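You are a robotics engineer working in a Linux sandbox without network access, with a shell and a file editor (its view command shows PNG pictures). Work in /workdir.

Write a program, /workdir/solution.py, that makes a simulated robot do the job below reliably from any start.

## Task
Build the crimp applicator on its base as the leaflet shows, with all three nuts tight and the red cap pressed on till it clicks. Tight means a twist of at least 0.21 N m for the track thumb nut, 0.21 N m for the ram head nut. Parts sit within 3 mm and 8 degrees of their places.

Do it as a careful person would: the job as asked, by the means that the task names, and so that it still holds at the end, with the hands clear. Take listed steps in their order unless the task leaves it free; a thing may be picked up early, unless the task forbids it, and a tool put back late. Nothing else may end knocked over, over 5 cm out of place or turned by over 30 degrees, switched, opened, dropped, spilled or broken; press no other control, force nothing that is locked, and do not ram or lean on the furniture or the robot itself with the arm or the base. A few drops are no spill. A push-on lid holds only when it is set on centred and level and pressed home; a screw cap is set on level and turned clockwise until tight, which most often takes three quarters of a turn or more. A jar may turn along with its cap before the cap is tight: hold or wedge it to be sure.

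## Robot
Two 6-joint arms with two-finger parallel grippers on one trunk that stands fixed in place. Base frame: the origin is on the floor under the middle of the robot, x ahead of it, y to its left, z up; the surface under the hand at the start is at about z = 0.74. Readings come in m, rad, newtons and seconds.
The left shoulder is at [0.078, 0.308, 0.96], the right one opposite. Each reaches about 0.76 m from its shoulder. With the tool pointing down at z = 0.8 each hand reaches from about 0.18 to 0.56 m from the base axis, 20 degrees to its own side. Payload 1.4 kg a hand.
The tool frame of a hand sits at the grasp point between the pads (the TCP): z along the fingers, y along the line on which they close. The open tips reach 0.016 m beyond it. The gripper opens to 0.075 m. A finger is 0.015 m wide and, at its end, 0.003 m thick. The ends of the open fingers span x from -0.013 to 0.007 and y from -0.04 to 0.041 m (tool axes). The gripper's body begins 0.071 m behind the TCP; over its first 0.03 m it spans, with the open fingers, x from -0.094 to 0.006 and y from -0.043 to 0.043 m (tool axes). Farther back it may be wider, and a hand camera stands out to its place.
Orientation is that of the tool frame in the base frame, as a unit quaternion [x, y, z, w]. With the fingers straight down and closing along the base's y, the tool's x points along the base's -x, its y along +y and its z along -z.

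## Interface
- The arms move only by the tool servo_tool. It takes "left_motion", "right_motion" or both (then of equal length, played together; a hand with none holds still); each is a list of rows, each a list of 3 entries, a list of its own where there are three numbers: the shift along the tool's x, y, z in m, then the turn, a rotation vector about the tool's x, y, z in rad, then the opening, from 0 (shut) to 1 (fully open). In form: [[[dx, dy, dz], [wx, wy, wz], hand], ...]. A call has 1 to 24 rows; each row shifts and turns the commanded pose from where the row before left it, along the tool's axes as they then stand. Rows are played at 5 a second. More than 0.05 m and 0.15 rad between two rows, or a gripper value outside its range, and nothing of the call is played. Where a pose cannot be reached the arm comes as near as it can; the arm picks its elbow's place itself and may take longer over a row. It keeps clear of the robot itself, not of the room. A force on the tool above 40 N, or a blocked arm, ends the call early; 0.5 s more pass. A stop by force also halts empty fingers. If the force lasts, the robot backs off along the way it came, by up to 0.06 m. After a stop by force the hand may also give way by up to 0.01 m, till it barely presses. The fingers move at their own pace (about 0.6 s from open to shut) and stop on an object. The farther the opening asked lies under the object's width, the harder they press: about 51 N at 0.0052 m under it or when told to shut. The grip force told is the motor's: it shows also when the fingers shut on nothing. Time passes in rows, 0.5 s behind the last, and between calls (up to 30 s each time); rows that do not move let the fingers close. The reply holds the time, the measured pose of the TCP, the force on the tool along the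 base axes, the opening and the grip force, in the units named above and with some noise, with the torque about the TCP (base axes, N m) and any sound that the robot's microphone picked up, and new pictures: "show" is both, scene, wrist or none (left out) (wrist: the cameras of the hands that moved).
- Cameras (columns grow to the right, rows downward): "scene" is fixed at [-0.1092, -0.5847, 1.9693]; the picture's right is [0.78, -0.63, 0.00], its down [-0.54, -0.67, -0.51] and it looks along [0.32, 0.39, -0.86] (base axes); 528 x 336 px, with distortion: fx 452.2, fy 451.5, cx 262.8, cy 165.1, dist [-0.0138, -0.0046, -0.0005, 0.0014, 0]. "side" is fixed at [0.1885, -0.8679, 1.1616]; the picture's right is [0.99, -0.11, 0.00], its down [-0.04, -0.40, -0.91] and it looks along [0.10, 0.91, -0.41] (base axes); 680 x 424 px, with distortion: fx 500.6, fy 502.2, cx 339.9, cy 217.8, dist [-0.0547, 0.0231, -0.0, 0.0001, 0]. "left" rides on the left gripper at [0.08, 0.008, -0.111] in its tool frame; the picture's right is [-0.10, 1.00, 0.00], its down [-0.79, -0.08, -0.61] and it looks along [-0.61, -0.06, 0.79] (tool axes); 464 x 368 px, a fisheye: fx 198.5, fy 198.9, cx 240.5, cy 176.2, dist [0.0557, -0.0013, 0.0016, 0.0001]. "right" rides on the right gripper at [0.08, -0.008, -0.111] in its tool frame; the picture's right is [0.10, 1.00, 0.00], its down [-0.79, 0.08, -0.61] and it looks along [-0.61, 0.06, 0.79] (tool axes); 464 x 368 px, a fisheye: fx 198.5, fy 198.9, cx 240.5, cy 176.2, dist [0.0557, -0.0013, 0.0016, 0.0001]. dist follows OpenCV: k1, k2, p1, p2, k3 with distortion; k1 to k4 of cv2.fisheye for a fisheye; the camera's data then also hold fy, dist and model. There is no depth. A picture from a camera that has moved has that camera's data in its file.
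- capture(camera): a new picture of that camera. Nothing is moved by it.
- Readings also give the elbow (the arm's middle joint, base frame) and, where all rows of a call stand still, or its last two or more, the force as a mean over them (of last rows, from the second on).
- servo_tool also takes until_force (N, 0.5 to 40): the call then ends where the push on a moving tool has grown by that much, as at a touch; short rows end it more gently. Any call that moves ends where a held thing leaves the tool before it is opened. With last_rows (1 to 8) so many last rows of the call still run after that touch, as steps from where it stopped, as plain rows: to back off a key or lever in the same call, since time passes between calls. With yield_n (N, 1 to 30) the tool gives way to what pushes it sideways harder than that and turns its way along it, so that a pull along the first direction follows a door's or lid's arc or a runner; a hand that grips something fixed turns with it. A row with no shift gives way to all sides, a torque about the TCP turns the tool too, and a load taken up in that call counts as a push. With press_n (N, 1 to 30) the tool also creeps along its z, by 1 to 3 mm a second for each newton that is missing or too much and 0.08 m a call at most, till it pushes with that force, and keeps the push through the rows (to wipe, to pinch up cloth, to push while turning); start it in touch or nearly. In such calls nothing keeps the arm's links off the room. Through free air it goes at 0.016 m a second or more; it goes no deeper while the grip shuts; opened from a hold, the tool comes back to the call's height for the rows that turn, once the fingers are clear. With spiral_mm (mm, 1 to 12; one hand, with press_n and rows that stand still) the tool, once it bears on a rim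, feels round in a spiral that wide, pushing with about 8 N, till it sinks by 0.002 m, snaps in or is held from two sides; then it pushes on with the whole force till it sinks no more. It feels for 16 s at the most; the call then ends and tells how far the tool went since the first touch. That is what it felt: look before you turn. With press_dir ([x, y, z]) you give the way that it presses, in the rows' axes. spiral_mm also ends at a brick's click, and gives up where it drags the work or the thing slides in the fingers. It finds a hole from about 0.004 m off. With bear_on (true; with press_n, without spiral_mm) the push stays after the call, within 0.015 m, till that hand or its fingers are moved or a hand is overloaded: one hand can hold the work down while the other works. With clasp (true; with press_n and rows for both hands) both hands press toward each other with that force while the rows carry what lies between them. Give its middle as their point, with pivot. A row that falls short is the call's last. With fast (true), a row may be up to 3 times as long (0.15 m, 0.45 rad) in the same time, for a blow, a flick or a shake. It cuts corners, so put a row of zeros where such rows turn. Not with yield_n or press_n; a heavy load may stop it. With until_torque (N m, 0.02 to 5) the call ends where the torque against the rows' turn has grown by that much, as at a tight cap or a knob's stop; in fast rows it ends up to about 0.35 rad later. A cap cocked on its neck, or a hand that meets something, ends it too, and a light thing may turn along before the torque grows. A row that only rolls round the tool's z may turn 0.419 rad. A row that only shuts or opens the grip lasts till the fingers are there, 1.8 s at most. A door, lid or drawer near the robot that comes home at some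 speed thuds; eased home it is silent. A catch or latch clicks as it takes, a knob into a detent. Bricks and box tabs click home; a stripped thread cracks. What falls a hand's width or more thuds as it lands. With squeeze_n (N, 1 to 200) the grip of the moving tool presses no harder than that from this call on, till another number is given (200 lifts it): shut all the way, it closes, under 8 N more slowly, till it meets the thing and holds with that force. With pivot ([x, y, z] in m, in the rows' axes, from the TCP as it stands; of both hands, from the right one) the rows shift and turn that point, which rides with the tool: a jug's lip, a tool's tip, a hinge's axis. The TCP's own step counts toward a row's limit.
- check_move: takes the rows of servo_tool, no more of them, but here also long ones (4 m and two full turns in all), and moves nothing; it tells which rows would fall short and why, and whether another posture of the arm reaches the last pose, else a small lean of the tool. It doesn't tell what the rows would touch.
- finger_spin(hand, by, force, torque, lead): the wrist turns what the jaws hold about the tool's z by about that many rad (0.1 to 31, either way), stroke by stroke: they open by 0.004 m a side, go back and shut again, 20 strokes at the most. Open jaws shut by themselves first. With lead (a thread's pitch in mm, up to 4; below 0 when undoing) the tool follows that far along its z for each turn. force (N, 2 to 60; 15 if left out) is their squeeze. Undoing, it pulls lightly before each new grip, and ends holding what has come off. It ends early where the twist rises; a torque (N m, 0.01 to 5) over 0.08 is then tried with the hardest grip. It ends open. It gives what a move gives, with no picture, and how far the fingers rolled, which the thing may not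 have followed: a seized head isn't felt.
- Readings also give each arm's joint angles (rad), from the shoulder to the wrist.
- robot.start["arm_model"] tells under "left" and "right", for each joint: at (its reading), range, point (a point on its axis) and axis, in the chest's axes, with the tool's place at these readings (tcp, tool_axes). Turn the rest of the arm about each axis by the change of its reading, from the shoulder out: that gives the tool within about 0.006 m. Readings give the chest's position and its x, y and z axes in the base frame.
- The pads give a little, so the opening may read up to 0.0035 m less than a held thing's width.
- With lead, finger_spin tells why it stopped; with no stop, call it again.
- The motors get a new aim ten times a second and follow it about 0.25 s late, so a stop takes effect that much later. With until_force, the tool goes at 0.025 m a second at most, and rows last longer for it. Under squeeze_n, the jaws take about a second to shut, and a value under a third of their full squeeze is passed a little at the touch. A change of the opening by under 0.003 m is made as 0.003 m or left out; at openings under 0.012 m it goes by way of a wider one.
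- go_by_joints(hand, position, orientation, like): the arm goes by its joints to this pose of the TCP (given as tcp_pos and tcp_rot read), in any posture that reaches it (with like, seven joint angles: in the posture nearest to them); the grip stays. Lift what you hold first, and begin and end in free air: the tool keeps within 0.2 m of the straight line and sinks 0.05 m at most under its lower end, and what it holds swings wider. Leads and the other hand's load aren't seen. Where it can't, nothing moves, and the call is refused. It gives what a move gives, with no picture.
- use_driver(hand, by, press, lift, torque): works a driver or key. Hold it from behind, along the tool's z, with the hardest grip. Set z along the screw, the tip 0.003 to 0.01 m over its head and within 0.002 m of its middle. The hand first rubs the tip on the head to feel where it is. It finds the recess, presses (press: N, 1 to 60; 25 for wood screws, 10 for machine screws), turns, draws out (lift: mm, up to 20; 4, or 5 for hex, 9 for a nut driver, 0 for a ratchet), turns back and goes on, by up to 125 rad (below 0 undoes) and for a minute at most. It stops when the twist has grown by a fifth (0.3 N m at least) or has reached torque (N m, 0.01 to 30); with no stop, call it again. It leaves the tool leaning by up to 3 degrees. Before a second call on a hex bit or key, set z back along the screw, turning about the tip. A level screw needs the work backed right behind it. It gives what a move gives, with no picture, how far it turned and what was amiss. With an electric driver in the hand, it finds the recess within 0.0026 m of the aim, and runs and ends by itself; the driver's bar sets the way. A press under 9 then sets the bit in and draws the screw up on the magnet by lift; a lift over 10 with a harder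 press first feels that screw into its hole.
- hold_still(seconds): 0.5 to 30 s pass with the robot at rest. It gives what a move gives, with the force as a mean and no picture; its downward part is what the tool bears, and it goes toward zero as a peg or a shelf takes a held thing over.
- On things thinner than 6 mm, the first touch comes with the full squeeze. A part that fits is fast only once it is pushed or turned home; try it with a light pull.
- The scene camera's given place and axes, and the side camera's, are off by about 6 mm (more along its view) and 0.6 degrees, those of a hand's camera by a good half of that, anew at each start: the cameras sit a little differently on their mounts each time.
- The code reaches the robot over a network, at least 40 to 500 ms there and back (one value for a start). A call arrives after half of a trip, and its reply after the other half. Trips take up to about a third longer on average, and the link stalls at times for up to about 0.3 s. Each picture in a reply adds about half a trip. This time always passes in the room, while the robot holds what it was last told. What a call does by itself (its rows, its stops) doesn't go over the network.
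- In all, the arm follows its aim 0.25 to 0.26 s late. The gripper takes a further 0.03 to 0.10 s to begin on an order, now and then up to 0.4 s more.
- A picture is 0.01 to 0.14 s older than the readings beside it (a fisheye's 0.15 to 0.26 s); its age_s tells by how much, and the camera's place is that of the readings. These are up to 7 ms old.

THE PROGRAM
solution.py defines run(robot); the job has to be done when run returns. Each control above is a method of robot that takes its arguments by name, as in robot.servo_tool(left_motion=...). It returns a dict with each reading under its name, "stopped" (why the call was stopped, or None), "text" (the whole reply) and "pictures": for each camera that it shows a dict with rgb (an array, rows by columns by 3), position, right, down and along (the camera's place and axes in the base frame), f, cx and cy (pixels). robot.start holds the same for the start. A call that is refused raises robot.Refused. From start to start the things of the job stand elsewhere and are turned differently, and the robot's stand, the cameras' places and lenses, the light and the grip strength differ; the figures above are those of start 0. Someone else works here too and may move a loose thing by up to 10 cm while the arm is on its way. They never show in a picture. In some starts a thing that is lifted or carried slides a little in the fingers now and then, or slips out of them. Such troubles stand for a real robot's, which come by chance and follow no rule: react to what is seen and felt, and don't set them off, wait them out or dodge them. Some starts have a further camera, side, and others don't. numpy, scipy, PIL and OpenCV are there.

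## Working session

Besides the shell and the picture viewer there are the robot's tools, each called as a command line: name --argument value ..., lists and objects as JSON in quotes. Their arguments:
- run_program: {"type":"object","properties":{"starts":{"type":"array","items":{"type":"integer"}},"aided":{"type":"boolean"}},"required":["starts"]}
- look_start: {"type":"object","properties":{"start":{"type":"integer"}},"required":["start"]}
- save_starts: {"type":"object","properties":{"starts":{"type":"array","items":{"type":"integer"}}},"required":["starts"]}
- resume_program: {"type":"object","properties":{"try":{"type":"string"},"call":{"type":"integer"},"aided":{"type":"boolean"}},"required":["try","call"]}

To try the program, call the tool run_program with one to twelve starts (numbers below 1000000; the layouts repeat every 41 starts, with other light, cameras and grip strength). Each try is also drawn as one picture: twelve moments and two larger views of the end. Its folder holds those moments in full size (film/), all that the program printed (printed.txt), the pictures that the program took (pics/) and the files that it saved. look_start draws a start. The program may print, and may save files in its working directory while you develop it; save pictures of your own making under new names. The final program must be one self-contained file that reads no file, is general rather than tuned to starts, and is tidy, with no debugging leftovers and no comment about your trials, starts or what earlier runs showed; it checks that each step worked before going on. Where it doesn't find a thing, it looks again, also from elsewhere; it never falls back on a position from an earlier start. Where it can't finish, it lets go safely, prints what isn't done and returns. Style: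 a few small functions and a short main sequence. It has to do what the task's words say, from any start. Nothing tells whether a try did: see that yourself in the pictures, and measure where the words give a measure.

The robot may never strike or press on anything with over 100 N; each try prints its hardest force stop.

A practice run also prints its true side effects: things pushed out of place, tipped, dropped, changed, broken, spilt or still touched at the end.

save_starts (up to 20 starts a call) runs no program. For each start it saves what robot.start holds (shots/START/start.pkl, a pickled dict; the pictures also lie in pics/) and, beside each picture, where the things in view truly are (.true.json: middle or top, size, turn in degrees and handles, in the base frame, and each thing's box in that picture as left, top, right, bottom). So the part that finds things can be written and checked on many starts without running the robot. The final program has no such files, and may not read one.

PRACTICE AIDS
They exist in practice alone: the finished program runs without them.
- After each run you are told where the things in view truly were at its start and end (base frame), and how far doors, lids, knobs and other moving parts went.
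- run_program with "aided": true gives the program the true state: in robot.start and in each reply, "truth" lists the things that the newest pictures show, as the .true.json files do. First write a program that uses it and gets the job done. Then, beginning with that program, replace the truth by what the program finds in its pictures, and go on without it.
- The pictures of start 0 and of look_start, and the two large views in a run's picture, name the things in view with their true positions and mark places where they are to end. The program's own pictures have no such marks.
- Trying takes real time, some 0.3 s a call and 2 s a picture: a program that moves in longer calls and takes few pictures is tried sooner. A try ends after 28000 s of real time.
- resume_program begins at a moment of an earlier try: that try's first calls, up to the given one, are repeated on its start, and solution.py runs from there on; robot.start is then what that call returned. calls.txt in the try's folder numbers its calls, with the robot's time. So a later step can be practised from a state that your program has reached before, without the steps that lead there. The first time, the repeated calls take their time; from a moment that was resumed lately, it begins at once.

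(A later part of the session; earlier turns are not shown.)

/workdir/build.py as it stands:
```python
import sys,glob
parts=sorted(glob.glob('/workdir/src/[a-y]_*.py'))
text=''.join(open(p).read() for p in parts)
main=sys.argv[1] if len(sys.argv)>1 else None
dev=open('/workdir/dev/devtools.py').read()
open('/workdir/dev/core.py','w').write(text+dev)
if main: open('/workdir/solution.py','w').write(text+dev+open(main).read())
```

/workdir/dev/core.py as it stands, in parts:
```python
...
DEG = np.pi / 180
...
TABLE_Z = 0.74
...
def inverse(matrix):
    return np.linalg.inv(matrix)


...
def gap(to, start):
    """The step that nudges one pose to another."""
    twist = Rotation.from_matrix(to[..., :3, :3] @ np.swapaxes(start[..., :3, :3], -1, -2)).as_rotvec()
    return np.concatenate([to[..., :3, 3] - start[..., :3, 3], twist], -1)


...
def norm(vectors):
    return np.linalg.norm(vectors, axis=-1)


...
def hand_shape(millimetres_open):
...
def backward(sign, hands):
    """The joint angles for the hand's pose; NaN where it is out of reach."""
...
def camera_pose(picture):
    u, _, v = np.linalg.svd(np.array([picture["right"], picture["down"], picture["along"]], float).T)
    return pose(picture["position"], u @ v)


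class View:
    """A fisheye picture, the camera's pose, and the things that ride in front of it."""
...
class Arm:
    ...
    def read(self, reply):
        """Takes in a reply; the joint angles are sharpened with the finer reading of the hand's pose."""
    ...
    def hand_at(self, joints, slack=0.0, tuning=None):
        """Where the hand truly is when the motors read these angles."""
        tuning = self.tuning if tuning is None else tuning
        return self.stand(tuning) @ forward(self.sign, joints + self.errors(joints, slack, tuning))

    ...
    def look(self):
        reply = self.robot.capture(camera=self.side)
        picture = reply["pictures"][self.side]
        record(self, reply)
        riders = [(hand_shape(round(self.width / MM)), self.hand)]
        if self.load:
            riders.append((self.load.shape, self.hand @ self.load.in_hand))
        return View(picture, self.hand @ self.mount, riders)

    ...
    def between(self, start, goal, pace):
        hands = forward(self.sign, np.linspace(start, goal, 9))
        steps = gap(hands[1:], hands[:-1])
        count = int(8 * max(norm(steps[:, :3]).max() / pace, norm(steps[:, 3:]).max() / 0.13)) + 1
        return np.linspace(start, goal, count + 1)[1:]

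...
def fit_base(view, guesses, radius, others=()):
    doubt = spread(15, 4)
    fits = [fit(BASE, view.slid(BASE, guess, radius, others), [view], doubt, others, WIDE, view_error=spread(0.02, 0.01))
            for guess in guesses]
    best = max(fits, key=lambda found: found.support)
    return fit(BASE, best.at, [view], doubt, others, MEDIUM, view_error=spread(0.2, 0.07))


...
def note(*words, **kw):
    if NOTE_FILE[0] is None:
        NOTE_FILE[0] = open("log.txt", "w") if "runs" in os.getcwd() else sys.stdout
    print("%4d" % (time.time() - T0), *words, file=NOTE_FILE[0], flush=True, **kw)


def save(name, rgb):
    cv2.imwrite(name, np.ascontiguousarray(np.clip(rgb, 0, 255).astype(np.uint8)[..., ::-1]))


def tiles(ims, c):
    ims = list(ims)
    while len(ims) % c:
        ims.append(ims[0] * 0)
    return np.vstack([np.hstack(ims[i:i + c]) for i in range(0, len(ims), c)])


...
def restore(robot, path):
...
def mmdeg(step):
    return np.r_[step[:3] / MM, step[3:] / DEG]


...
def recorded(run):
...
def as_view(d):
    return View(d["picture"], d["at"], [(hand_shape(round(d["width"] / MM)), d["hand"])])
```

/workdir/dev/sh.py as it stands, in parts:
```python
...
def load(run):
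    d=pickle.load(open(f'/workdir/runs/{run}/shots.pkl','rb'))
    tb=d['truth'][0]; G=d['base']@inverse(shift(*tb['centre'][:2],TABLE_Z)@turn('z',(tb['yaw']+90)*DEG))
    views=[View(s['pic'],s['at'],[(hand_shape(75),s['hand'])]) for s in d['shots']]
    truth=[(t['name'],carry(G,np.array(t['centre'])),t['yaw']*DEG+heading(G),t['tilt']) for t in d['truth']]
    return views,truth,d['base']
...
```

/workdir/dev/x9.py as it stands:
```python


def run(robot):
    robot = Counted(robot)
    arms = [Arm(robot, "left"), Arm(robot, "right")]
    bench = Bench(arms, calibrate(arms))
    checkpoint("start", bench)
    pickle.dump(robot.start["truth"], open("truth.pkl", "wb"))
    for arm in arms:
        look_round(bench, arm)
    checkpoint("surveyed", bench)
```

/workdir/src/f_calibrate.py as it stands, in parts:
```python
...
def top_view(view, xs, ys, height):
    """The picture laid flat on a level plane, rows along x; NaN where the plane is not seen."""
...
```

```bash
cd /workdir && for s in 7 30; do awk '/misses/{c++} c<2' runs/034_start$s/log.txt | head -52; done
```

```text
   4 search 0.4442537407596217 731 [ 0.54 -0.05  0.75]
  10 tuning from 179
  10 left 0.44 731 [  0.     0.    13.99 -65.1  -34.9   -1.09]
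  13 left 0.49 745 [-1.23 -2.18  1.91 -6.92 -0.28 -5.51]
  15 left 0.46 784 [ 2.42  1.44  2.03  0.09 -4.03 -2.42]
  15 left fingers [ 1.25 -1.23  0.4   2.5   0.27  0.78] 0.676259705669299
  17 left 0.44 794 [-1.01 -0.22 -3.65 -3.52  3.73 -0.69]
  18 left 0.52 782 [ 18.42 -10.34  18.94 -23.91 -43.98  -0.05]
  21 left 0.53 582 [-1.22  2.19  0.47 12.37 -6.52  0.05]
  23 left 0.45 705 [  3.92  -5.47  -0.73 -12.98 -10.11  -4.43]
  25 left 0.1 772 [  8.79  -3.25   7.96   9.78 -20.73  53.09]
  28 left 0.54 601 [-5.4   1.22 -9.19  1.11  6.79  1.64]
  30 left 0.47 840 [ 2.59  0.92 -1.66  1.65 -6.26 -4.06]
  35 search 0.4181874269632992 763 [ 0.53 -0.03  0.73]
  46 tuning from 240
  46 right 0.42 763 [ 54.73  55.72  -7.79  -8.5   26.09 147.21]
  53 right 0.41 711 [ 0.17 -0.41 -3.6   7.33  3.56  0.66]
  55 right 0.46 485 [-4.95  0.31 -0.33 -2.15  6.83  4.21]
  55 right fingers [ 0.66 -1.35  0.8   5.26 -1.09  1.26] 0.6201007524779943
  58 right 0.51 542 [ 2.07  3.45  0.21  3.84 -7.63  1.57]
  62 right 0.37 838 [ 0.6   0.16 -0.95 -4.06  5.87 -2.35]
  63 right 0.32 791 [ 0.89  1.36 -0.35  3.32  0.93 -1.29]
  66 right 0.35 736 [  0.92   3.37   0.79   2.46 -10.24  -1.05]
  68 right 0.38 796 [ 0.1  -0.27  1.54 -0.3  -7.52  0.73]
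  69 right 0.55 577 [ 0.39 -1.54  0.94  3.15  4.68 -1.9 ]
  72 right 0.37 621 [ 1.02 -0.36 -1.39  7.49 -9.02 -2.4 ]
  77 search 0.41705006768608643 766 [ 0.54 -0.03  0.75]
  77 tuning from 236
  77 left 0.42 766 [ 2.55 -5.47  7.75 -8.2  -9.19 -0.36]
  79
misses
[[ -2.67   0.64  -1.29   2.45  -0.21   3.75]
 [ -3.42  -0.13  -1.97   5.5    8.11   2.34]
 [  1.02  -1.     0.8    0.3    4.41   0.87]
 [ -1.54   0.21  -0.05  -2.87   3.96   1.98]
 [  9.67  -8.57  13.52 -18.72 -28.37   0.92]
 [ -4.15   2.45   0.74   3.29   5.05   0.56]
 [  3.2   -1.33   4.24  -4.07  -5.68  -0.04]
 [ -1.2   -1.56  -2.98   2.99   0.39   0.25]
 [  0.91  -0.15  -0.35  -0.37  -4.46  -4.27]
 [  0.71  -1.4    2.36  -1.77  -4.01   1.58]
 [ -0.41  -0.26  -0.13  -0.46   3.17  -2.56]
 [  0.23  -1.     0.51   2.55   3.03  -3.04]
 [ -0.92  -0.36   0.79  -1.23   3.15   2.79]
 [  0.63   0.48  -0.07   0.23  -3.9    1.17]
 [ -0.11   0.05  -0.84  -2.16   3.67   1.86]
 [  0.46   0.62  -0.3   -0.23   2.59   2.44]
 [  0.12   1.45  -0.56  -1.17  -3.46  -1.38]
 [ -0.36   0.06   0.45  -0.6   -4.71  -0.31]
 [ -0.5   -0.5    0.53   1.97   4.28  -0.74]
 [  0.71   0.06  -0.62   6.57  -6.27  -2.45]]
[[  0.92  -2.28   3.7    5.33  -1.88   1.07]
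   5 search 0.37968488801608924 705 [ 0.58 -0.02  0.73]
  17 tuning from 145
  17 left 0.38 705 [  0.     0.   -12.43  -1.11  34.39   0.  ]
  20 left 0.43 752 [ -4.23  -8.33   1.79 -13.98   3.09  -2.95]
  23 left 0.39 793 [ 0.    3.59 -0.14  7.61  1.79  2.66]
  23 left fingers [ 2.92 -0.7  -2.45  5.15 -1.79  2.12] 0.6294329828131429
  25 left 0.39 814 [ 0.31 -0.5  -0.53  1.14 -1.02 -3.7 ]
  27 left 0.4 781 [ 0.43 -1.05  0.38  0.69 -8.34 -6.09]
  29 left 0.37 800 [ 1.2  -0.18 -0.01 -4.46 -3.22  3.03]
  32 left 0.46 773 [ 1.88  1.71  0.31  0.54 -8.4   6.26]
  36 left 0.43 644 [ 1.83  1.08  0.78  6.49 -4.48  0.88]
  38 left 0.43 772 [-0.38  0.68  0.75  1.4  -4.89 -1.64]
  40 left 0.41 691 [ 0.05 -1.01  0.64  2.58  2.12 -0.46]
  44 search 0.41120291500900213 671 [ 0.6  -0.01  0.75]
  52 tuning from 110
  52 right 0.41 671 [ -2.22  18.48   8.57  47.08 -35.64  -3.29]
  55 right 0.36 797 [ 3.3   0.09  4.05  8.55 -2.1  -2.81]
  58 right 0.33 788 [-0.07 -3.    1.78  3.83  5.28 -4.45]
  58 right fingers [-3.27 -0.36  4.06  5.78 -1.9  -0.27] 0.5702285167610159
  60 right 0.37 666 [-11.26  -7.67  -9.86 -15.11  27.97   0.85]
  62 right 0.51 518 [  9.34  -0.7   13.49   0.33 -29.63  -6.57]
  64 right 0.41 771 [10.14  5.77  8.76 12.2  -5.95 -6.2 ]
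  66 right 0.37 801 [-0.44 -0.81 -0.07 -3.26  5.72 -4.28]
  69 right 0.37 800 [-3.25  6.11 -1.47  3.28  4.26 10.43]
  71 right 0.41 681 [  1.89   0.42   1.9   -0.02 -12.85  -1.71]
  74 right 0.48 669 [  0.55   0.89   1.97   2.18 -13.78   5.2 ]
  79 search 0.37954495034026203 686 [ 0.58 -0.05  0.74]
  79 tuning from 120
  79 left 0.38 686 [ 1.01 -0.64 -1.07 -0.25  1.13  1.85]
  80
misses
[[  0.12  -0.22  -0.53  -4.89  -0.5    0.57]
 [ -0.58   0.12   0.08   1.26   1.58  -0.58]
 [ -0.34   0.84  -0.39   2.92   2.14   1.84]
 [  0.11  -0.04  -0.4   -1.61   1.55  -0.27]
 [ -0.13  -1.03  -0.07  -1.74  -4.79  -4.91]
 [  0.35  -0.59  -0.24  -5.99  -1.55   1.91]
 [  0.19   0.79   0.21   0.46  -1.88   2.19]
 [  0.56   0.46   0.2    1.93   0.29   0.59]
 [ -0.42   0.31   0.57  -0.54  -3.01  -1.52]
 [ -0.05  -0.47   0.27   2.7    2.06   0.07]
 [  0.83  -0.5   -0.9   -0.47   0.49   1.5 ]
 [  2.05  -0.98   1.2   -3.7  -10.41  -0.43]
 [ -2.32  -1.43  -2.17   0.55   5.28  -2.17]
 [  2.27   2.15   0.79   2.16  -3.74   2.5 ]
 [ -6.41  -4.76  -7.27  -7.72  13.7    2.48]
 [  0.51  -0.26   0.01  -2.77  -5.56  -0.18]
 [  0.43   0.35   1.04   2.08   0.68  -1.46]
 [ -0.33  -1.19  -0.22   0.38   3.66  -0.42]
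 [ -1.06   2.72  -0.59  -0.46   2.38   3.74]
 [  0.39  -0.17   0.84  -0.63  -3.62  -2.07]
 [ -0.02   0.2    0.76   1.51  -6.47   2.28]]
```

```bash
cd /workdir && head -c 1500 runs/034_start7/calls.txt; echo; sed -n 1,30p runs/034_start7/calls.txt | cut -c1-200; ls runs/034_start7 runs/034_start7/pics | head -40; cat runs/034_start7/pics/$(ls runs/034_start7/pics | grep json | sed -n 8p) | head -c 900
```

```text
1 0.8 s go_by_joints
2 2.6 s servo_tool
3 3.4 s go_by_joints
4 5.7 s servo_tool
5 9.7 s servo_tool
6 9.8 s capture
7 16.1 s servo_tool
8 16.2 s capture
9 18.4 s servo_tool
10 18.5 s capture
11 20.8 s servo_tool
12 20.9 s capture
13 22.6 s servo_tool
14 22.7 s capture
15 26.6 s servo_tool
16 26.7 s capture
17 29.4 s servo_tool
18 29.5 s capture
19 31.7 s servo_tool
20 31.7 s capture
21 37.2 s servo_tool
22 38.0 s servo_tool
23 38.1 s capture
24 41.0 s servo_tool
25 41.1 s capture
26 46.7 s servo_tool
27 47.7 s servo_tool
28 51.7 s servo_tool
29 51.7 s capture
30 59.5 s servo_tool
31 59.6 s capture
32 62.5 s servo_tool
33 62.6 s capture
34 65.8 s servo_tool
35 65.8 s capture
36 70.9 s servo_tool
37 70.9 s capture
38 73.4 s servo_tool
39 73.5 s capture
40 75.9 s servo_tool
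41 76.0 s capture
42 78.9 s servo_tool
43 79.0 s capture
44 81.0 s servo_tool
45 81.0 s capture
46 84.4 s servo_tool
47 84.5 s capture
48 89.1 s servo_tool
49 93.3 s servo_tool
50 93.4 s capture
51 98.1 s servo_tool
52 102.3 s servo_tool
53 102.3 s capture
54 105.1 s servo_tool
55 105.2 s capture
56 108.0 s servo_tool
57 108.1 s capture
58 110.8 s servo_tool
59 110.9 s capture
60 115.1 s servo_tool
61 115.2 s capture
62 117.0 s servo_tool
63 117.0 s capture
64 119.6 s servo_tool
65 119.6 s capture
66 123.0 s servo_tool
67 123.1 s capture
68 125.6 s servo_tool
69 125.7 s capture
70 128.5 s servo_tool
71 128.5 s capture
72 133.7 s servo_tool
73 137.7 s servo_tool
74 137.8 s capture
75 141.1 s servo_tool
76 141.2
1 0.8 s go_by_joints
2 2.6 s servo_tool
3 3.4 s go_by_joints
4 5.7 s servo_tool
5 9.7 s servo_tool
6 9.8 s capture
7 16.1 s servo_tool
8 16.2 s capture
9 18.4 s servo_tool
10 18.5 s capture
11 20.8 s servo_tool
12 20.9 s capture
13 22.6 s servo_tool
14 22.7 s capture
15 26.6 s servo_tool
16 26.7 s capture
17 29.4 s servo_tool
18 29.5 s capture
19 31.7 s servo_tool
20 31.7 s capture
21 37.2 s servo_tool
22 38.0 s servo_tool
23 38.1 s capture
24 41.0 s servo_tool
25 41.1 s capture
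26 46.7 s servo_tool
27 47.7 s servo_tool
28 51.7 s servo_tool
29 51.7 s capture
30 59.5 s servo_tool
runs/034_start7:
calls.txt
cp_start.pkl
cp_surveyed.pkl
film
film.png
log.txt
pics
printed.txt
solution.py
truth.pkl
views.pkl

runs/034_start7/pics:
000_left.json
000_left.png
000_right.json
000_right.png
000_scene.json
000_scene.png
000_side.json
000_side.png
007_left.json
007_left.png
010_left.json
010_left.png
012_left.json
012_left.png
014_left.json
014_left.png
017_left.json
017_left.png
019_left.json
019_left.png
022_left.json
022_left.png
024_left.json
024_left.png
028_left.json
028_left.png
{"position": [0.5128, 0.1758, 0.9361], "right": [0.828, 0.5244, 0.1988], "down": [-0.0301, -0.3124, 0.9495], "along": [0.56, -0.7922, -0.2429], "f": 198.5, "cx": 240.5, "cy": 176.2, "fy": 198.9, "dist": [0.0557, -0.0013, 0.0016, 0.0001], "model": "fisheye", "age_s": 0.239}
```

```bash
cd /workdir && cat > dev/t12.py <<'E'
from core import *
run=sys.argv[1]
st=pickle.load(open(f'/workdir/runs/{run}/cp_start.pkl','rb'))
class R: start=None
bench=restore(R,st) if 0 else None
r=type('R',(),dict(start={},Refused=None))()
bench=restore(r,st)
arms={a.side:a for a in bench.arms}
V=recorded(run)
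for d in V:
    if d['call']>st['calls']: break
    a=arms[d['side']]
    q=backward(a.sign, camera_pose(d['picture'])@inverse(a.told_mount))
    hand=a.hand_at(q)
    v=View(d['picture'],hand@a.mount,[(hand_shape(75),hand)])
    f=fit_base(v,[bench.base],25)
    print(d['call'],d['side'],q,'%.2f'%f.support,mmdeg(gap(f.at,bench.base)),d['picture']['age_s'])
E
cd dev && python t12.py 034_start7 & cd dev; python t12.py 034_start30 > /tmp/o30; wait; cat /tmp/o30
```

```text
6 left [-0.65  0.35  1.52  0.99 -0.21 -0.62] 0.44 [-1.91  0.51  0.58  0.25  0.06  0.1 ] 0.251
8 left [-0.84  0.81  1.22  0.36 -0.5  -0.45] 0.49 [-4.1   2.43 -1.96  0.69  0.37  0.17] 0.259
10 left [-0.53  0.44  1.85 -0.08  0.03 -0.13] 0.46 [-0.18  2.56  0.27  0.43  0.25  0.06] 0.244
12 left [-0.38  0.81  1.11  0.57  0.23  0.51] 0.44 [-3.28  2.97 -3.39  0.08  0.29  0.07] 0.239
14 left [-0.52  1.08  0.53  0.97 -0.11  0.29] 0.52 [10.   -5.39 11.85 -0.7  -1.78 -0.04] 0.26
16 left [-0.89  0.78  1.01  1.07 -0.11  1.53] 0.53 [-3.85 -0.56 -0.6  -0.02 -0.06 -0.19] 0.239
18 left [-0.34  1.06  0.58  1.28  0.78  1.38] 0.45 [ 9.2  -2.57  8.65 -0.78 -1.54  0.21] 0.249
20 left [-0.41  0.43  1.69  0.42  0.67  0.9 ] 0.11 [ 19.74  18.97 -13.91   4.4    4.39   6.66] 0.258
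23 left [-0.49  0.97  0.86  1.33  0.36 -1.62] 0.53 [-4.36 -0.58 -3.23 -0.25  0.5  -0.17] 0.252
25 left [-0.89  1.03  0.56  1.3  -0.64 -1.53] 0.47 [-3.6   2.22 -2.27  0.19  0.32 -0.09] 0.238
29 right [0.65 0.37 1.51 1.   0.2  0.61] 0.42 [ 0.58  0.19 -0.97 -0.19  0.06  0.06] 0.214
31 right [ 0.34 -0.    2.16  0.68  0.12  1.49] 0.41 [ 0.9  -1.38 -0.63 -0.14  0.17 -0.12] 0.223
33 right [-0.    0.6   1.44  1.31 -0.35  1.79] 0.46 [-2.15 -1.88 -0.63 -0.27  0.68  0.01] 0.203
35 right [ 0.3   1.06  0.54  1.17 -0.11  1.73] 0.51 [ 2.77  1.49 -0.03 -0.1  -0.54  0.05] 0.208
37 right [ 0.79 -0.08  2.42 -0.01  0.16 -0.07] 0.37 [ 1.1   1.88 -0.58  0.09  0.18  0.27] 0.227
39 right [ 0.12  0.01  2.29  0.29 -0.7  -0.99] 0.32 [ 0.57  1.6  -0.85  0.26  0.52  0.47] 0.225
41 right [ 0.2   0.44  1.57  1.08 -0.52 -1.75] 0.35 [-1.34  2.94 -1.94  0.02  0.42  0.21] 0.206
43 right [ 0.68  0.3   1.84  0.7   0.26 -1.83] 0.38 [ 0.11  0.27 -0.57 -0.35 -0.09  0.01] 0.229
45 right [ 0.65  0.82  0.96  1.27  0.23 -1.86] 0.55 [ 0.67 -1.79  0.32 -0.34  0.37 -0.12] 0.212
47 right [ 0.08  1.01  0.71  1.4  -0.7  -1.5 ] 0.37 [ 0.7   1.02  0.51  0.63  0.19 -0.06] 0.21
50 left [-0.66  0.34  1.56  0.92 -0.17 -0.63] 0.42 [-2.03  0.13  0.62  0.28  0.2  -0.07] 0.248
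53 left [-0.67  0.35  1.52  0.92 -0.18 -0.64] 0.43 [-2.53  0.47  0.36  0.35  0.2   0.01] 0.254
55 left [-0.93  0.44  1.74  0.7  -0.85 -1.41] 0.46 [-0.52 -1.38  0.38  0.12 -0.04  0.02] 0.24
57 left [-0.9   1.03  0.53  1.25 -0.62 -1.55] 0.49 [ 1.67 -0.24  3.15 -0.52 -0.32  0.34] 0.244
59 left [-0.44  0.97  0.74  1.19  0.38 -1.28] 0.50 [-2.89  2.12 -2.24 -0.08  0.24  0.03] 0.254
61 left [-0.53  1.1   0.49  0.92 -0.08  0.27] 0.51 [-0.44  0.14 -1.38  0.5   0.44 -0.12] 0.239
63 left [-0.36  0.72  1.14  0.53  0.16  0.32] 0.26 [-36.53  14.21 -21.35  -0.11   3.83  -0.  ] 0.235
65 left [-0.5   0.18  2.18 -0.19  0.34  0.15] 0.44 [-0.36 -1.56  2.56 -0.04 -0.07 -0.19] 0.24
67 left [-0.3   0.51  1.55  0.84  0.8   1.69] 0.45 [ 0.7   0.53  2.07 -0.38 -0.34  0.21] 0.244
69 left [-0.91  0.79  0.98  1.02 -0.08  1.52] 0.58 [-3.96  0.52 -1.82  0.07 -0.02  0.06] 0.255
71 left [-0.36  1.04  0.59  1.21  0.81  1.36] 0.49 [ 1.38 -0.85  2.91 -0.53 -0.16  0.17] 0.242
74 right [0.62 0.35 1.54 0.98 0.19 0.6 ] 0.41 [ 0.59  0.19 -1.   -0.16  0.01 -0.02] 0.223
76 right [ 0.33  0.92  0.82  1.19 -0.19  1.19] 0.40 [ 1.41 -0.26 -0.03 -0.03 -0.3  -0.18] 0.231
78 right [0.62 1.1  0.51 1.32 0.64 1.07] 0.38 [-0.61  0.79 -0.23 -0.02  0.16  0.23] 0.23
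80 right [0.78 0.74 1.2  1.22 0.7  1.75] 0.33 [-0.82  0.46  0.2   0.36  0.34  0.19] 0.211
82 right [ 0.23  0.61  1.43  0.67 -0.27  1.78] 0.51 [ 0.47 -0.35  0.66 -0.28 -0.14 -0.2 ] 0.226
84 right [ 0.53  0.22  2.13 -0.01  0.49  0.1 ] 0.41 [-0.45  0.93  0.13 -0.13 -0.04  0.36] 0.236
86 right [ 0.33  0.17  2.15  0.16 -0.68 -0.74] 0.38 [ 1.11  0.46 -0.88 -0.06  0.1   0.11] 0.204
88 right [ 0.24  0.63  1.41  0.58 -0.79 -1.2 ] 0.41 [ 1.13 -0.8  -0.12  0.06 -0.17 -0.15] 0.205
90 right [ 0.29  1.    0.64  1.38 -0.71 -1.5 ] 0.40 [-0.9   1.66 -0.46 -0.    0.03  0.16] 0.215
92 right [ 0.73  0.8   1.13  0.94  0.27 -1.67] 0.52 [-0.24  0.4   1.04 -0.13  0.15  0.05] 0.207
96 left [-0.66  0.35  1.52  0.94 -0.18 -0.64] 0.45 [-2.35  0.76  0.63  0.3   0.43 -0.06] 0.256
6 left [-0.65  0.35  1.54  0.98 -0.21 -0.62] 0.37 [-0.3  -0.54 -1.07 -0.33 -0.03 -0.02] 0.229
8 left [-0.85  0.82  1.21  0.36 -0.49 -0.45] 0.43 [-0.65 -0.52 -0.6  -0.02  0.07 -0.1 ] 0.217
10 left [-0.63  1.    0.63  1.13 -0.59 -0.58] 0.39 [-0.02  1.36 -1.09  0.18  0.19  0.13] 0.215
12 left [-0.45  1.08  0.54  1.1   0.04  0.06] 0.39 [ 1.56  1.75 -1.02  0.01  0.06 -0.07] 0.21
14 left [-0.26  0.83  1.12  0.42  0.29  0.18] 0.40 [ 0.93  0.3  -1.31 -0.1  -0.24 -0.07] 0.213
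16 left [-0.49  0.34  1.96 -0.07  0.12 -0.05] 0.37 [ 0.02 -0.54 -1.2  -0.35 -0.2  -0.  ] 0.211
18 left [-0.41  0.77  1.22  0.7   0.19 -1.88] 0.45 [-0.08 -0.   -0.2  -0.08  0.03  0.13] 0.228
21 left [-0.35  1.1   0.5   1.33  0.78  1.38] 0.43 [ 3.47  1.5  -0.61  0.16 -0.13  0.11] 0.213
23 left [-0.68  0.84  0.95  1.3  -0.09  1.65] 0.43 [ 1.53 -1.24  0.93 -0.2  -0.32 -0.25] 0.223
25 left [-0.28  0.52  1.54  0.91  0.77  1.72] 0.41 [ 2.71  0.72 -0.32  0.13 -0.15  0.01] 0.198
28 right [0.64 0.34 1.55 0.97 0.2  0.61] 0.41 [ 0.65  0.75  0.09 -0.2  -0.09 -0.01] 0.23
30 right [0.6  0.93 0.83 0.76 0.14 0.43] 0.36 [ 0.6  -1.76 -1.39  0.14  0.14 -0.14] 0.241
32 right [0.64 1.12 0.48 1.33 0.64 1.09] 0.33 [ 1.08  2.34 -0.27  0.1   0.23  0.12] 0.251
34 right [0.7  0.65 1.31 1.04 0.88 1.42] 0.37 [-10.14  -6.17 -10.85  -0.78   1.76   0.04] 0.238
36 right [ 0.21  0.83  0.93  1.14 -0.11  1.64] 0.50 [ 0.88 -2.23 -1.77 -0.03 -0.19 -0.05] 0.252
38 right [0.55 0.35 1.92 0.05 0.38 0.64] 0.41 [ 0.52 -0.05  0.91 -0.18  0.18 -0.04] 0.242
40 right [ 0.32  0.64  1.48  0.21  0.09 -0.3 ] 0.37 [ 0.12 -2.42 -1.82 -0.25  0.18 -0.05] 0.227
42 right [ 0.36  0.36  1.91  0.16 -0.64 -0.47] 0.37 [ 0.02  2.56  0.7  -0.04 -0.23  0.2 ] 0.249
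44 right [ 0.34  0.94  0.82  1.03 -0.48 -1.45] 0.41 [ 0.12 -2.07 -1.97 -0.   -0.13 -0.17] 0.245
46 right [ 0.76  0.81  1.13  0.93  0.29 -1.65] 0.47 [-0.93 -0.58 -0.21 -0.05 -0.06  0.13] 0.234
50 left [-0.61  0.35  1.55  1.01 -0.21 -0.65] 0.38 [-0.16 -0.84 -1.18 -0.07  0.11  0.06] 0.218
53 left [-0.61  0.36  1.54  1.01 -0.2  -0.65] 0.36 [-0.72 -1.01 -0.98  0.06  0.24 -0.08] 0.2
55 left [-0.8   0.82  1.21  0.4  -0.49 -0.48] 0.41 [-0.87 -0.75 -0.87 -0.08  0.11 -0.24] 0.206
57 left [-0.73  1.03  0.64  1.17 -0.41 -0.55] 0.38 [ 0.89  1.46 -1.32  0.09 -0.08  0.27] 0.229
59 left [-0.35  0.81  1.12  0.59  0.23  0.47] 0.37 [ 0.55  0.82 -0.71  0.02 -0.02 -0.08] 0.206
61 left [-0.38  0.45  1.71  0.41  0.67  0.87] 0.38 [ 0.5  -0.98 -0.16 -0.06 -0.02 -0.25] 0.21
63 left [-0.38  0.77  1.09  1.21  0.7   1.39] 0.44 [ 2.36  2.08 -0.44  0.14  0.2   0.1 ] 0.216
65 left [-0.3   1.1   0.5   1.37  0.78  1.35] 0.43 [ 1.48  2.45 -2.17  0.22  0.24  0.14] 0.203
67 left [-0.75  0.95  0.83  1.03 -0.1   1.52] 0.44 [ 1.72 -0.42  0.95 -0.12 -0.2  -0.06] 0.229
69 left [-0.49  0.46  1.85 -0.07  0.04 -0.17] 0.38 [ 1.02  1.59 -1.21 -0.22 -0.05  0.17] 0.219
71 left [-0.37  0.78  1.22  0.72  0.19 -1.91] 0.44 [ 0.05 -0.16 -0.36 -0.1  -0.12  0.07] 0.213
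74 right [0.67 0.36 1.51 0.94 0.18 0.62] 0.40 [ 0.66  0.36  0.11 -0.36 -0.18  0.03] 0.248
76 right [0.48 0.8  1.06 0.73 0.33 0.26] 0.39 [ 0.09 -2.9  -1.42 -0.27  0.14 -0.08] 0.235
78 right [ 0.48  0.53  1.5   0.38 -0.07 -0.63] 0.38 [ 0.39  0.43 -0.15 -0.03 -0.28  0.15] 0.242
80 right [ 0.39  0.36  1.92  0.08 -0.66 -0.46] 0.39 [ 0.62 -0.8   0.91  0.01 -0.07 -0.1 ] 0.25
82 right [ 0.42  0.38  1.94 -0.12  0.19  0.45] 0.39 [-0.49  0.15 -0.36 -0.24  0.24  0.03] 0.241
84 right [0.73 0.66 1.3  1.   0.86 1.42] 0.34 [-1.36  0.78 -0.55  0.08  0.26  0.09] 0.234
86 right [0.67 1.09 0.49 1.28 0.63 1.09] 0.35 [14.73  8.47 16.22  1.89 -2.22 -0.16] 0.241
88 right [ 0.24  0.86  0.88  1.11 -0.13  1.64] 0.48 [ 1.58 -2.14 -0.24 -0.18 -0.31 -0.14] 0.25
91 right [ 0.33  0.96  0.68  0.87 -0.6  -1.17] 0.44 [ 0.15  0.9  -0.76 -0.24 -0.16  0.21] 0.231
93 right [ 0.79  0.8   1.12  0.89  0.26 -1.66] 0.45 [-0.86 -0.38  0.22 -0.08 -0.27  0.14] 0.252
97 left [-0.61  0.35  1.53  1.02 -0.2  -0.65] 0.37 [ 0.41 -1.02 -1.63 -0.73 -0.76  0.19] 0.217
```

```bash
cd /workdir && python - <<'E'
p='src/e_arm.py'
s=open(p).read()
old='''        count = int(8 * max(norm(steps[:, :3]).max() / pace, norm(steps[:, 3:]).max() / 0.13)) + 1
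        return np.linspace(start, goal, count + 1)[1:]'''
new='''        count = max(8 * norm(steps[:, :3]).max() / pace, 8 * norm(steps[:, 3:]).max() / 0.13, np.abs(goal - start).max() / 0.11)
        return np.linspace(start, goal, int(count) + 2)[1:]'''
assert old in s
s=s.replace(old,new)
old='''        reply = self.robot.capture(camera=self.side)
        picture = reply["pictures"][self.side]
'''
new='''        """A picture from the hand's camera, taken again if the arm had not come to rest."""
        for _ in range(4):
            before, reply = self.joints, self.robot.capture(camera=self.side)
            self.read(reply)
            if np.abs(self.joints - before).max() < 0.2 * DEG:
                break
            note("  not at rest", (self.joints - before) / DEG)
            self.read(self.robot.hold_still(seconds=0.5))
        picture = reply["pictures"][self.side]
'''
assert old in s
s=s.replace(old,new)
open(p,'w').write(s)
E
cat > dev/sv.py <<'E'
from core import *
RUNS={int(r.split('start')[1]):r for r in sorted(os.listdir('/workdir/runs')) if r[:3] in ('033','034','035','036') and os.path.exists(f'/workdir/runs/{r}/cp_surveyed.pkl')}
def load(s):
    run=RUNS[s]
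    st=pickle.load(open(f'/workdir/runs/{run}/cp_start.pkl','rb'))
    bench=restore(type('R',(),dict(start={},Refused=None))(),st)
    V=[d for d in recorded(run) if d['call']>st['calls']]
    return bench,V
def truth_of(s,bench,V):
    T={}
    alls=[pickle.load(open(f'/workdir/runs/{RUNS[s]}/truth.pkl','rb'))]+[d['truth'] for d in V]
    return alls
if __name__=='__main__':
    bench,V=load(int(sys.argv[1]))
    side=sys.argv[2]
    save('/workdir/v/a.png',tiles([d['picture']['rgb'] for d in V if d['side']==side],4))
    for t in truth_of(int(sys.argv[1]),bench,V)[3]: print(t)
E
python build.py dev/x9.py; cd dev; python sv.py 9 left | cut -c1-330
```

```text
{'name': 'applicator base', 'centre': [0.585, -0.03, 0.778], 'size': [0.21, 0.12, 0.076], 'yaw': -90.0, 'tilt': 0, 'foot_top_z': [0.74, 0.816]}
{'name': 'track spacer', 'centre': [0.418, 0.208, 0.756], 'size': [0.02, 0.019, 0.016], 'yaw': -42.0, 'tilt': 0, 'foot_top_z': [0.748, 0.764]}
{'name': 'drag washer', 'centre': [0.495, 0.21, 0.752], 'size': [0.022, 0.021, 0.008], 'yaw': -90.0, 'tilt': 0, 'foot_top_z': [0.748, 0.756]}
{'name': 'track spacer', 'centre': [0.496, 0.122, 0.756], 'size': [0.02, 0.019, 0.016], 'yaw': 75.0, 'tilt': 0, 'foot_top_z': [0.748, 0.764]}
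{'name': 'drag washer', 'centre': [0.394, 0.169, 0.749], 'size': [0.022, 0.021, 0.008], 'yaw': -161.0, 'tilt': 31, 'foot_top_z': [0.738, 0.759]}
{'name': 'feed track', 'centre': [0.413, 0.281, 0.753], 'size': [0.122, 0.042, 0.01], 'yaw': -156.0, 'tilt': 0, 'foot_top_z': [0.748, 0.758]}
{'name': 'strip guide', 'centre': [0.51, 0.305, 0.752], 'size': [0.092, 0.024, 0.008], 'yaw': -90.0, 'tilt': 0, 'foot_top_z': [0.748, 0.756]}
{'name': 'pivot bush', 'centre': [0.627, 0.21, 0.754], 'size': [0.025, 0.024, 0.012], 'yaw': -90.0, 'tilt': 0, 'foot_top_z': [0.748, 0.76]}
{'name': 'feed lever', 'centre': [0.39, 0.378, 0.749], 'size': [0.078, 0.02, 0.01], 'yaw': -88.0, 'tilt': 29, 'foot_top_z': [0.74, 0.758]}
{'name': 'applicator ram', 'centre': [0.586, -0.225, 0.8], 'size': [0.028, 0.078, 0.1], 'yaw': -90.0, 'tilt': 1, 'foot_top_z': [0.749, 0.85]}
{'name': 'wire anvil', 'centre': [0.498, -0.195, 0.761], 'size': [0.018, 0.008, 0.026], 'yaw': -145.0, 'tilt': 0, 'foot_top_z': [0.748, 0.774]}
{'name': 'wire crimper', 'centre': [0.627, -0.315, 0.779], 'size': [0.026, 0.01, 0.058], 'yaw': -90.0, 'tilt': 0, 'foot_top_z': [0.75, 0.808]}
{'name': 'insulation anvil', 'centre': [0.53, -0.349, 0.761], 'size': [0.018, 0.008, 0.026], 'yaw': 42.0, 'tilt': 0, 'foot_top_z': [0.748, 0.774]}
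{'name': 'insulation crimper', 'centre': [0.627, -0.385, 0.779], 'size': [0.026, 0.01, 0.058], 'yaw': -90.0, 'tilt': 0, 'foot_top_z': [0.75, 0.808]}
{'name': 'wire dial', 'centre': [0.498, -0.245, 0.753], 'size': [0.042, 0.04, 0.01], 'yaw': 67.0, 'tilt': 0, 'foot_top_z': [0.748, 0.758]}
{'name': 'insulation dial', 'centre': [0.396, -0.258, 0.752], 'size': [0.033, 0.031, 0.01], 'yaw': 134.0, 'tilt': 26, 'foot_top_z': [0.737, 0.766]}
```

View /workdir/v/a.png

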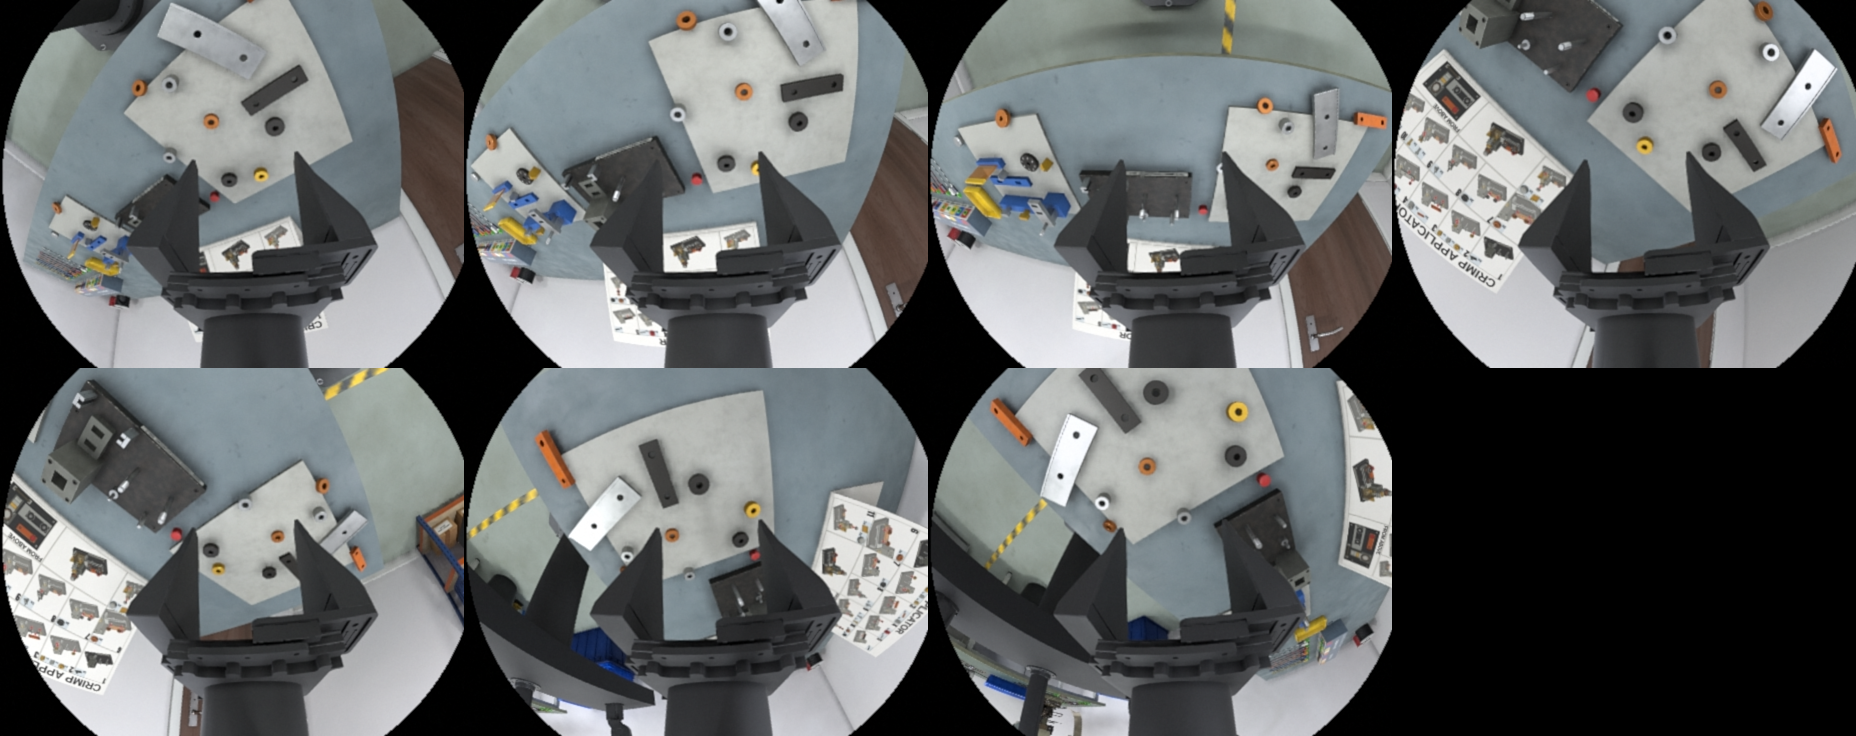

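```bash
cd /workdir/dev && python sv.py 33 right | cut -c1-200 | tail -8; python - <<'E'
from sv import *
b,V=load(33)
names=set()
for d in V:
    names|={t['name'] for t in d['truth']}
print(names)
E
```

```text
{'name': 'feed lever', 'centre': [0.597, 0.322, 0.753], 'size': [0.078, 0.02, 0.01], 'yaw': -119.0, 'tilt': 0, 'foot_top_z': [0.748, 0.758]}
{'name': 'applicator ram', 'centre': [0.469, -0.189, 0.761], 'size': [0.028, 0.078, 0.1], 'yaw': -166.0, 'tilt': 86, 'foot_top_z': [0.744, 0.779]}
{'name': 'wire anvil', 'centre': [0.455, -0.249, 0.761], 'size': [0.018, 0.008, 0.026], 'yaw': -136.0, 'tilt': 0, 'foot_top_z': [0.748, 0.774]}
{'name': 'wire crimper', 'centre': [0.577, -0.265, 0.779], 'size': [0.026, 0.01, 0.058], 'yaw': -90.0, 'tilt': 0, 'foot_top_z': [0.75, 0.808]}
{'name': 'insulation anvil', 'centre': [0.471, -0.332, 0.761], 'size': [0.018, 0.008, 0.026], 'yaw': 102.0, 'tilt': 0, 'foot_top_z': [0.748, 0.774]}
{'name': 'insulation crimper', 'centre': [0.577, -0.335, 0.779], 'size': [0.026, 0.01, 0.058], 'yaw': -90.0, 'tilt': 0, 'foot_top_z': [0.75, 0.808]}
{'name': 'wire dial', 'centre': [0.346, -0.173, 0.752], 'size': [0.042, 0.04, 0.01], 'yaw': -139.0, 'tilt': 20, 'foot_top_z': [0.737, 0.766]}
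{'name': 'insulation dial', 'centre': [0.366, -0.26, 0.753], 'size': [0.033, 0.031, 0.01], 'yaw': 133.0, 'tilt': 0, 'foot_top_z': [0.748, 0.758]}
{'applicator ram', 'feed lever', 'strip guide', 'wire crimper', 'applicator base', 'insulation anvil', 'track spacer', 'drag washer', 'insulation dial', 'feed track', 'insulation crimper', 'wire anvil', 'wire dial', 'pivot bush'}
```

View /workdir/v/a.png

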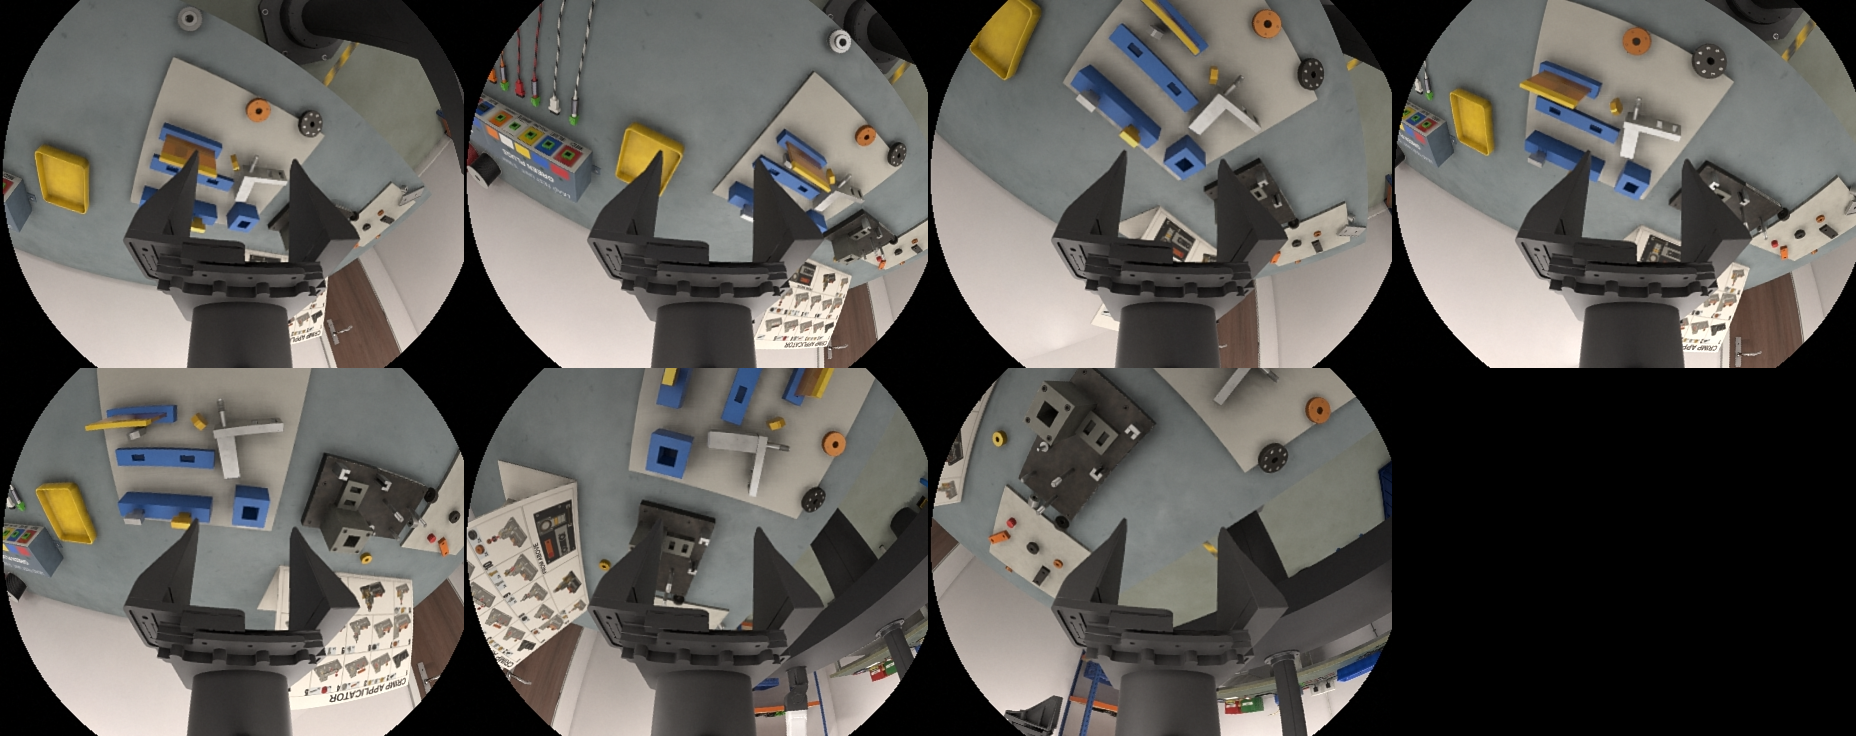

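```bash
cd /workdir/dev && cat > t13.py <<'E'
from sv import *
import warnings; warnings.simplefilter('ignore')
ims=[]
for s in map(int,sys.argv[1:]):
    b,V=load(s)
    xs=b.base[0,3]+np.arange(0.2,-0.28,-0.00125); ys=b.base[1,3]+np.arange(0.56,-0.56,-0.00125)
    T=[]
    for d in V:
        v=as_view(d); t=top_view(v,xs,ys,TABLE_Z+0.012)
        dist=norm(np.stack(np.broadcast_arrays(xs[:,None],ys,TABLE_Z),-1)-v.eye)
        t[dist>0.38]=np.nan
        T.append(t)
    ims.append(np.nan_to_num(np.nanmedian(T,0)))
save('/workdir/v/a.png',tiles(ims,2))
E
python t13.py 9 33 26 17 23 4
```

```text
(no output)
```

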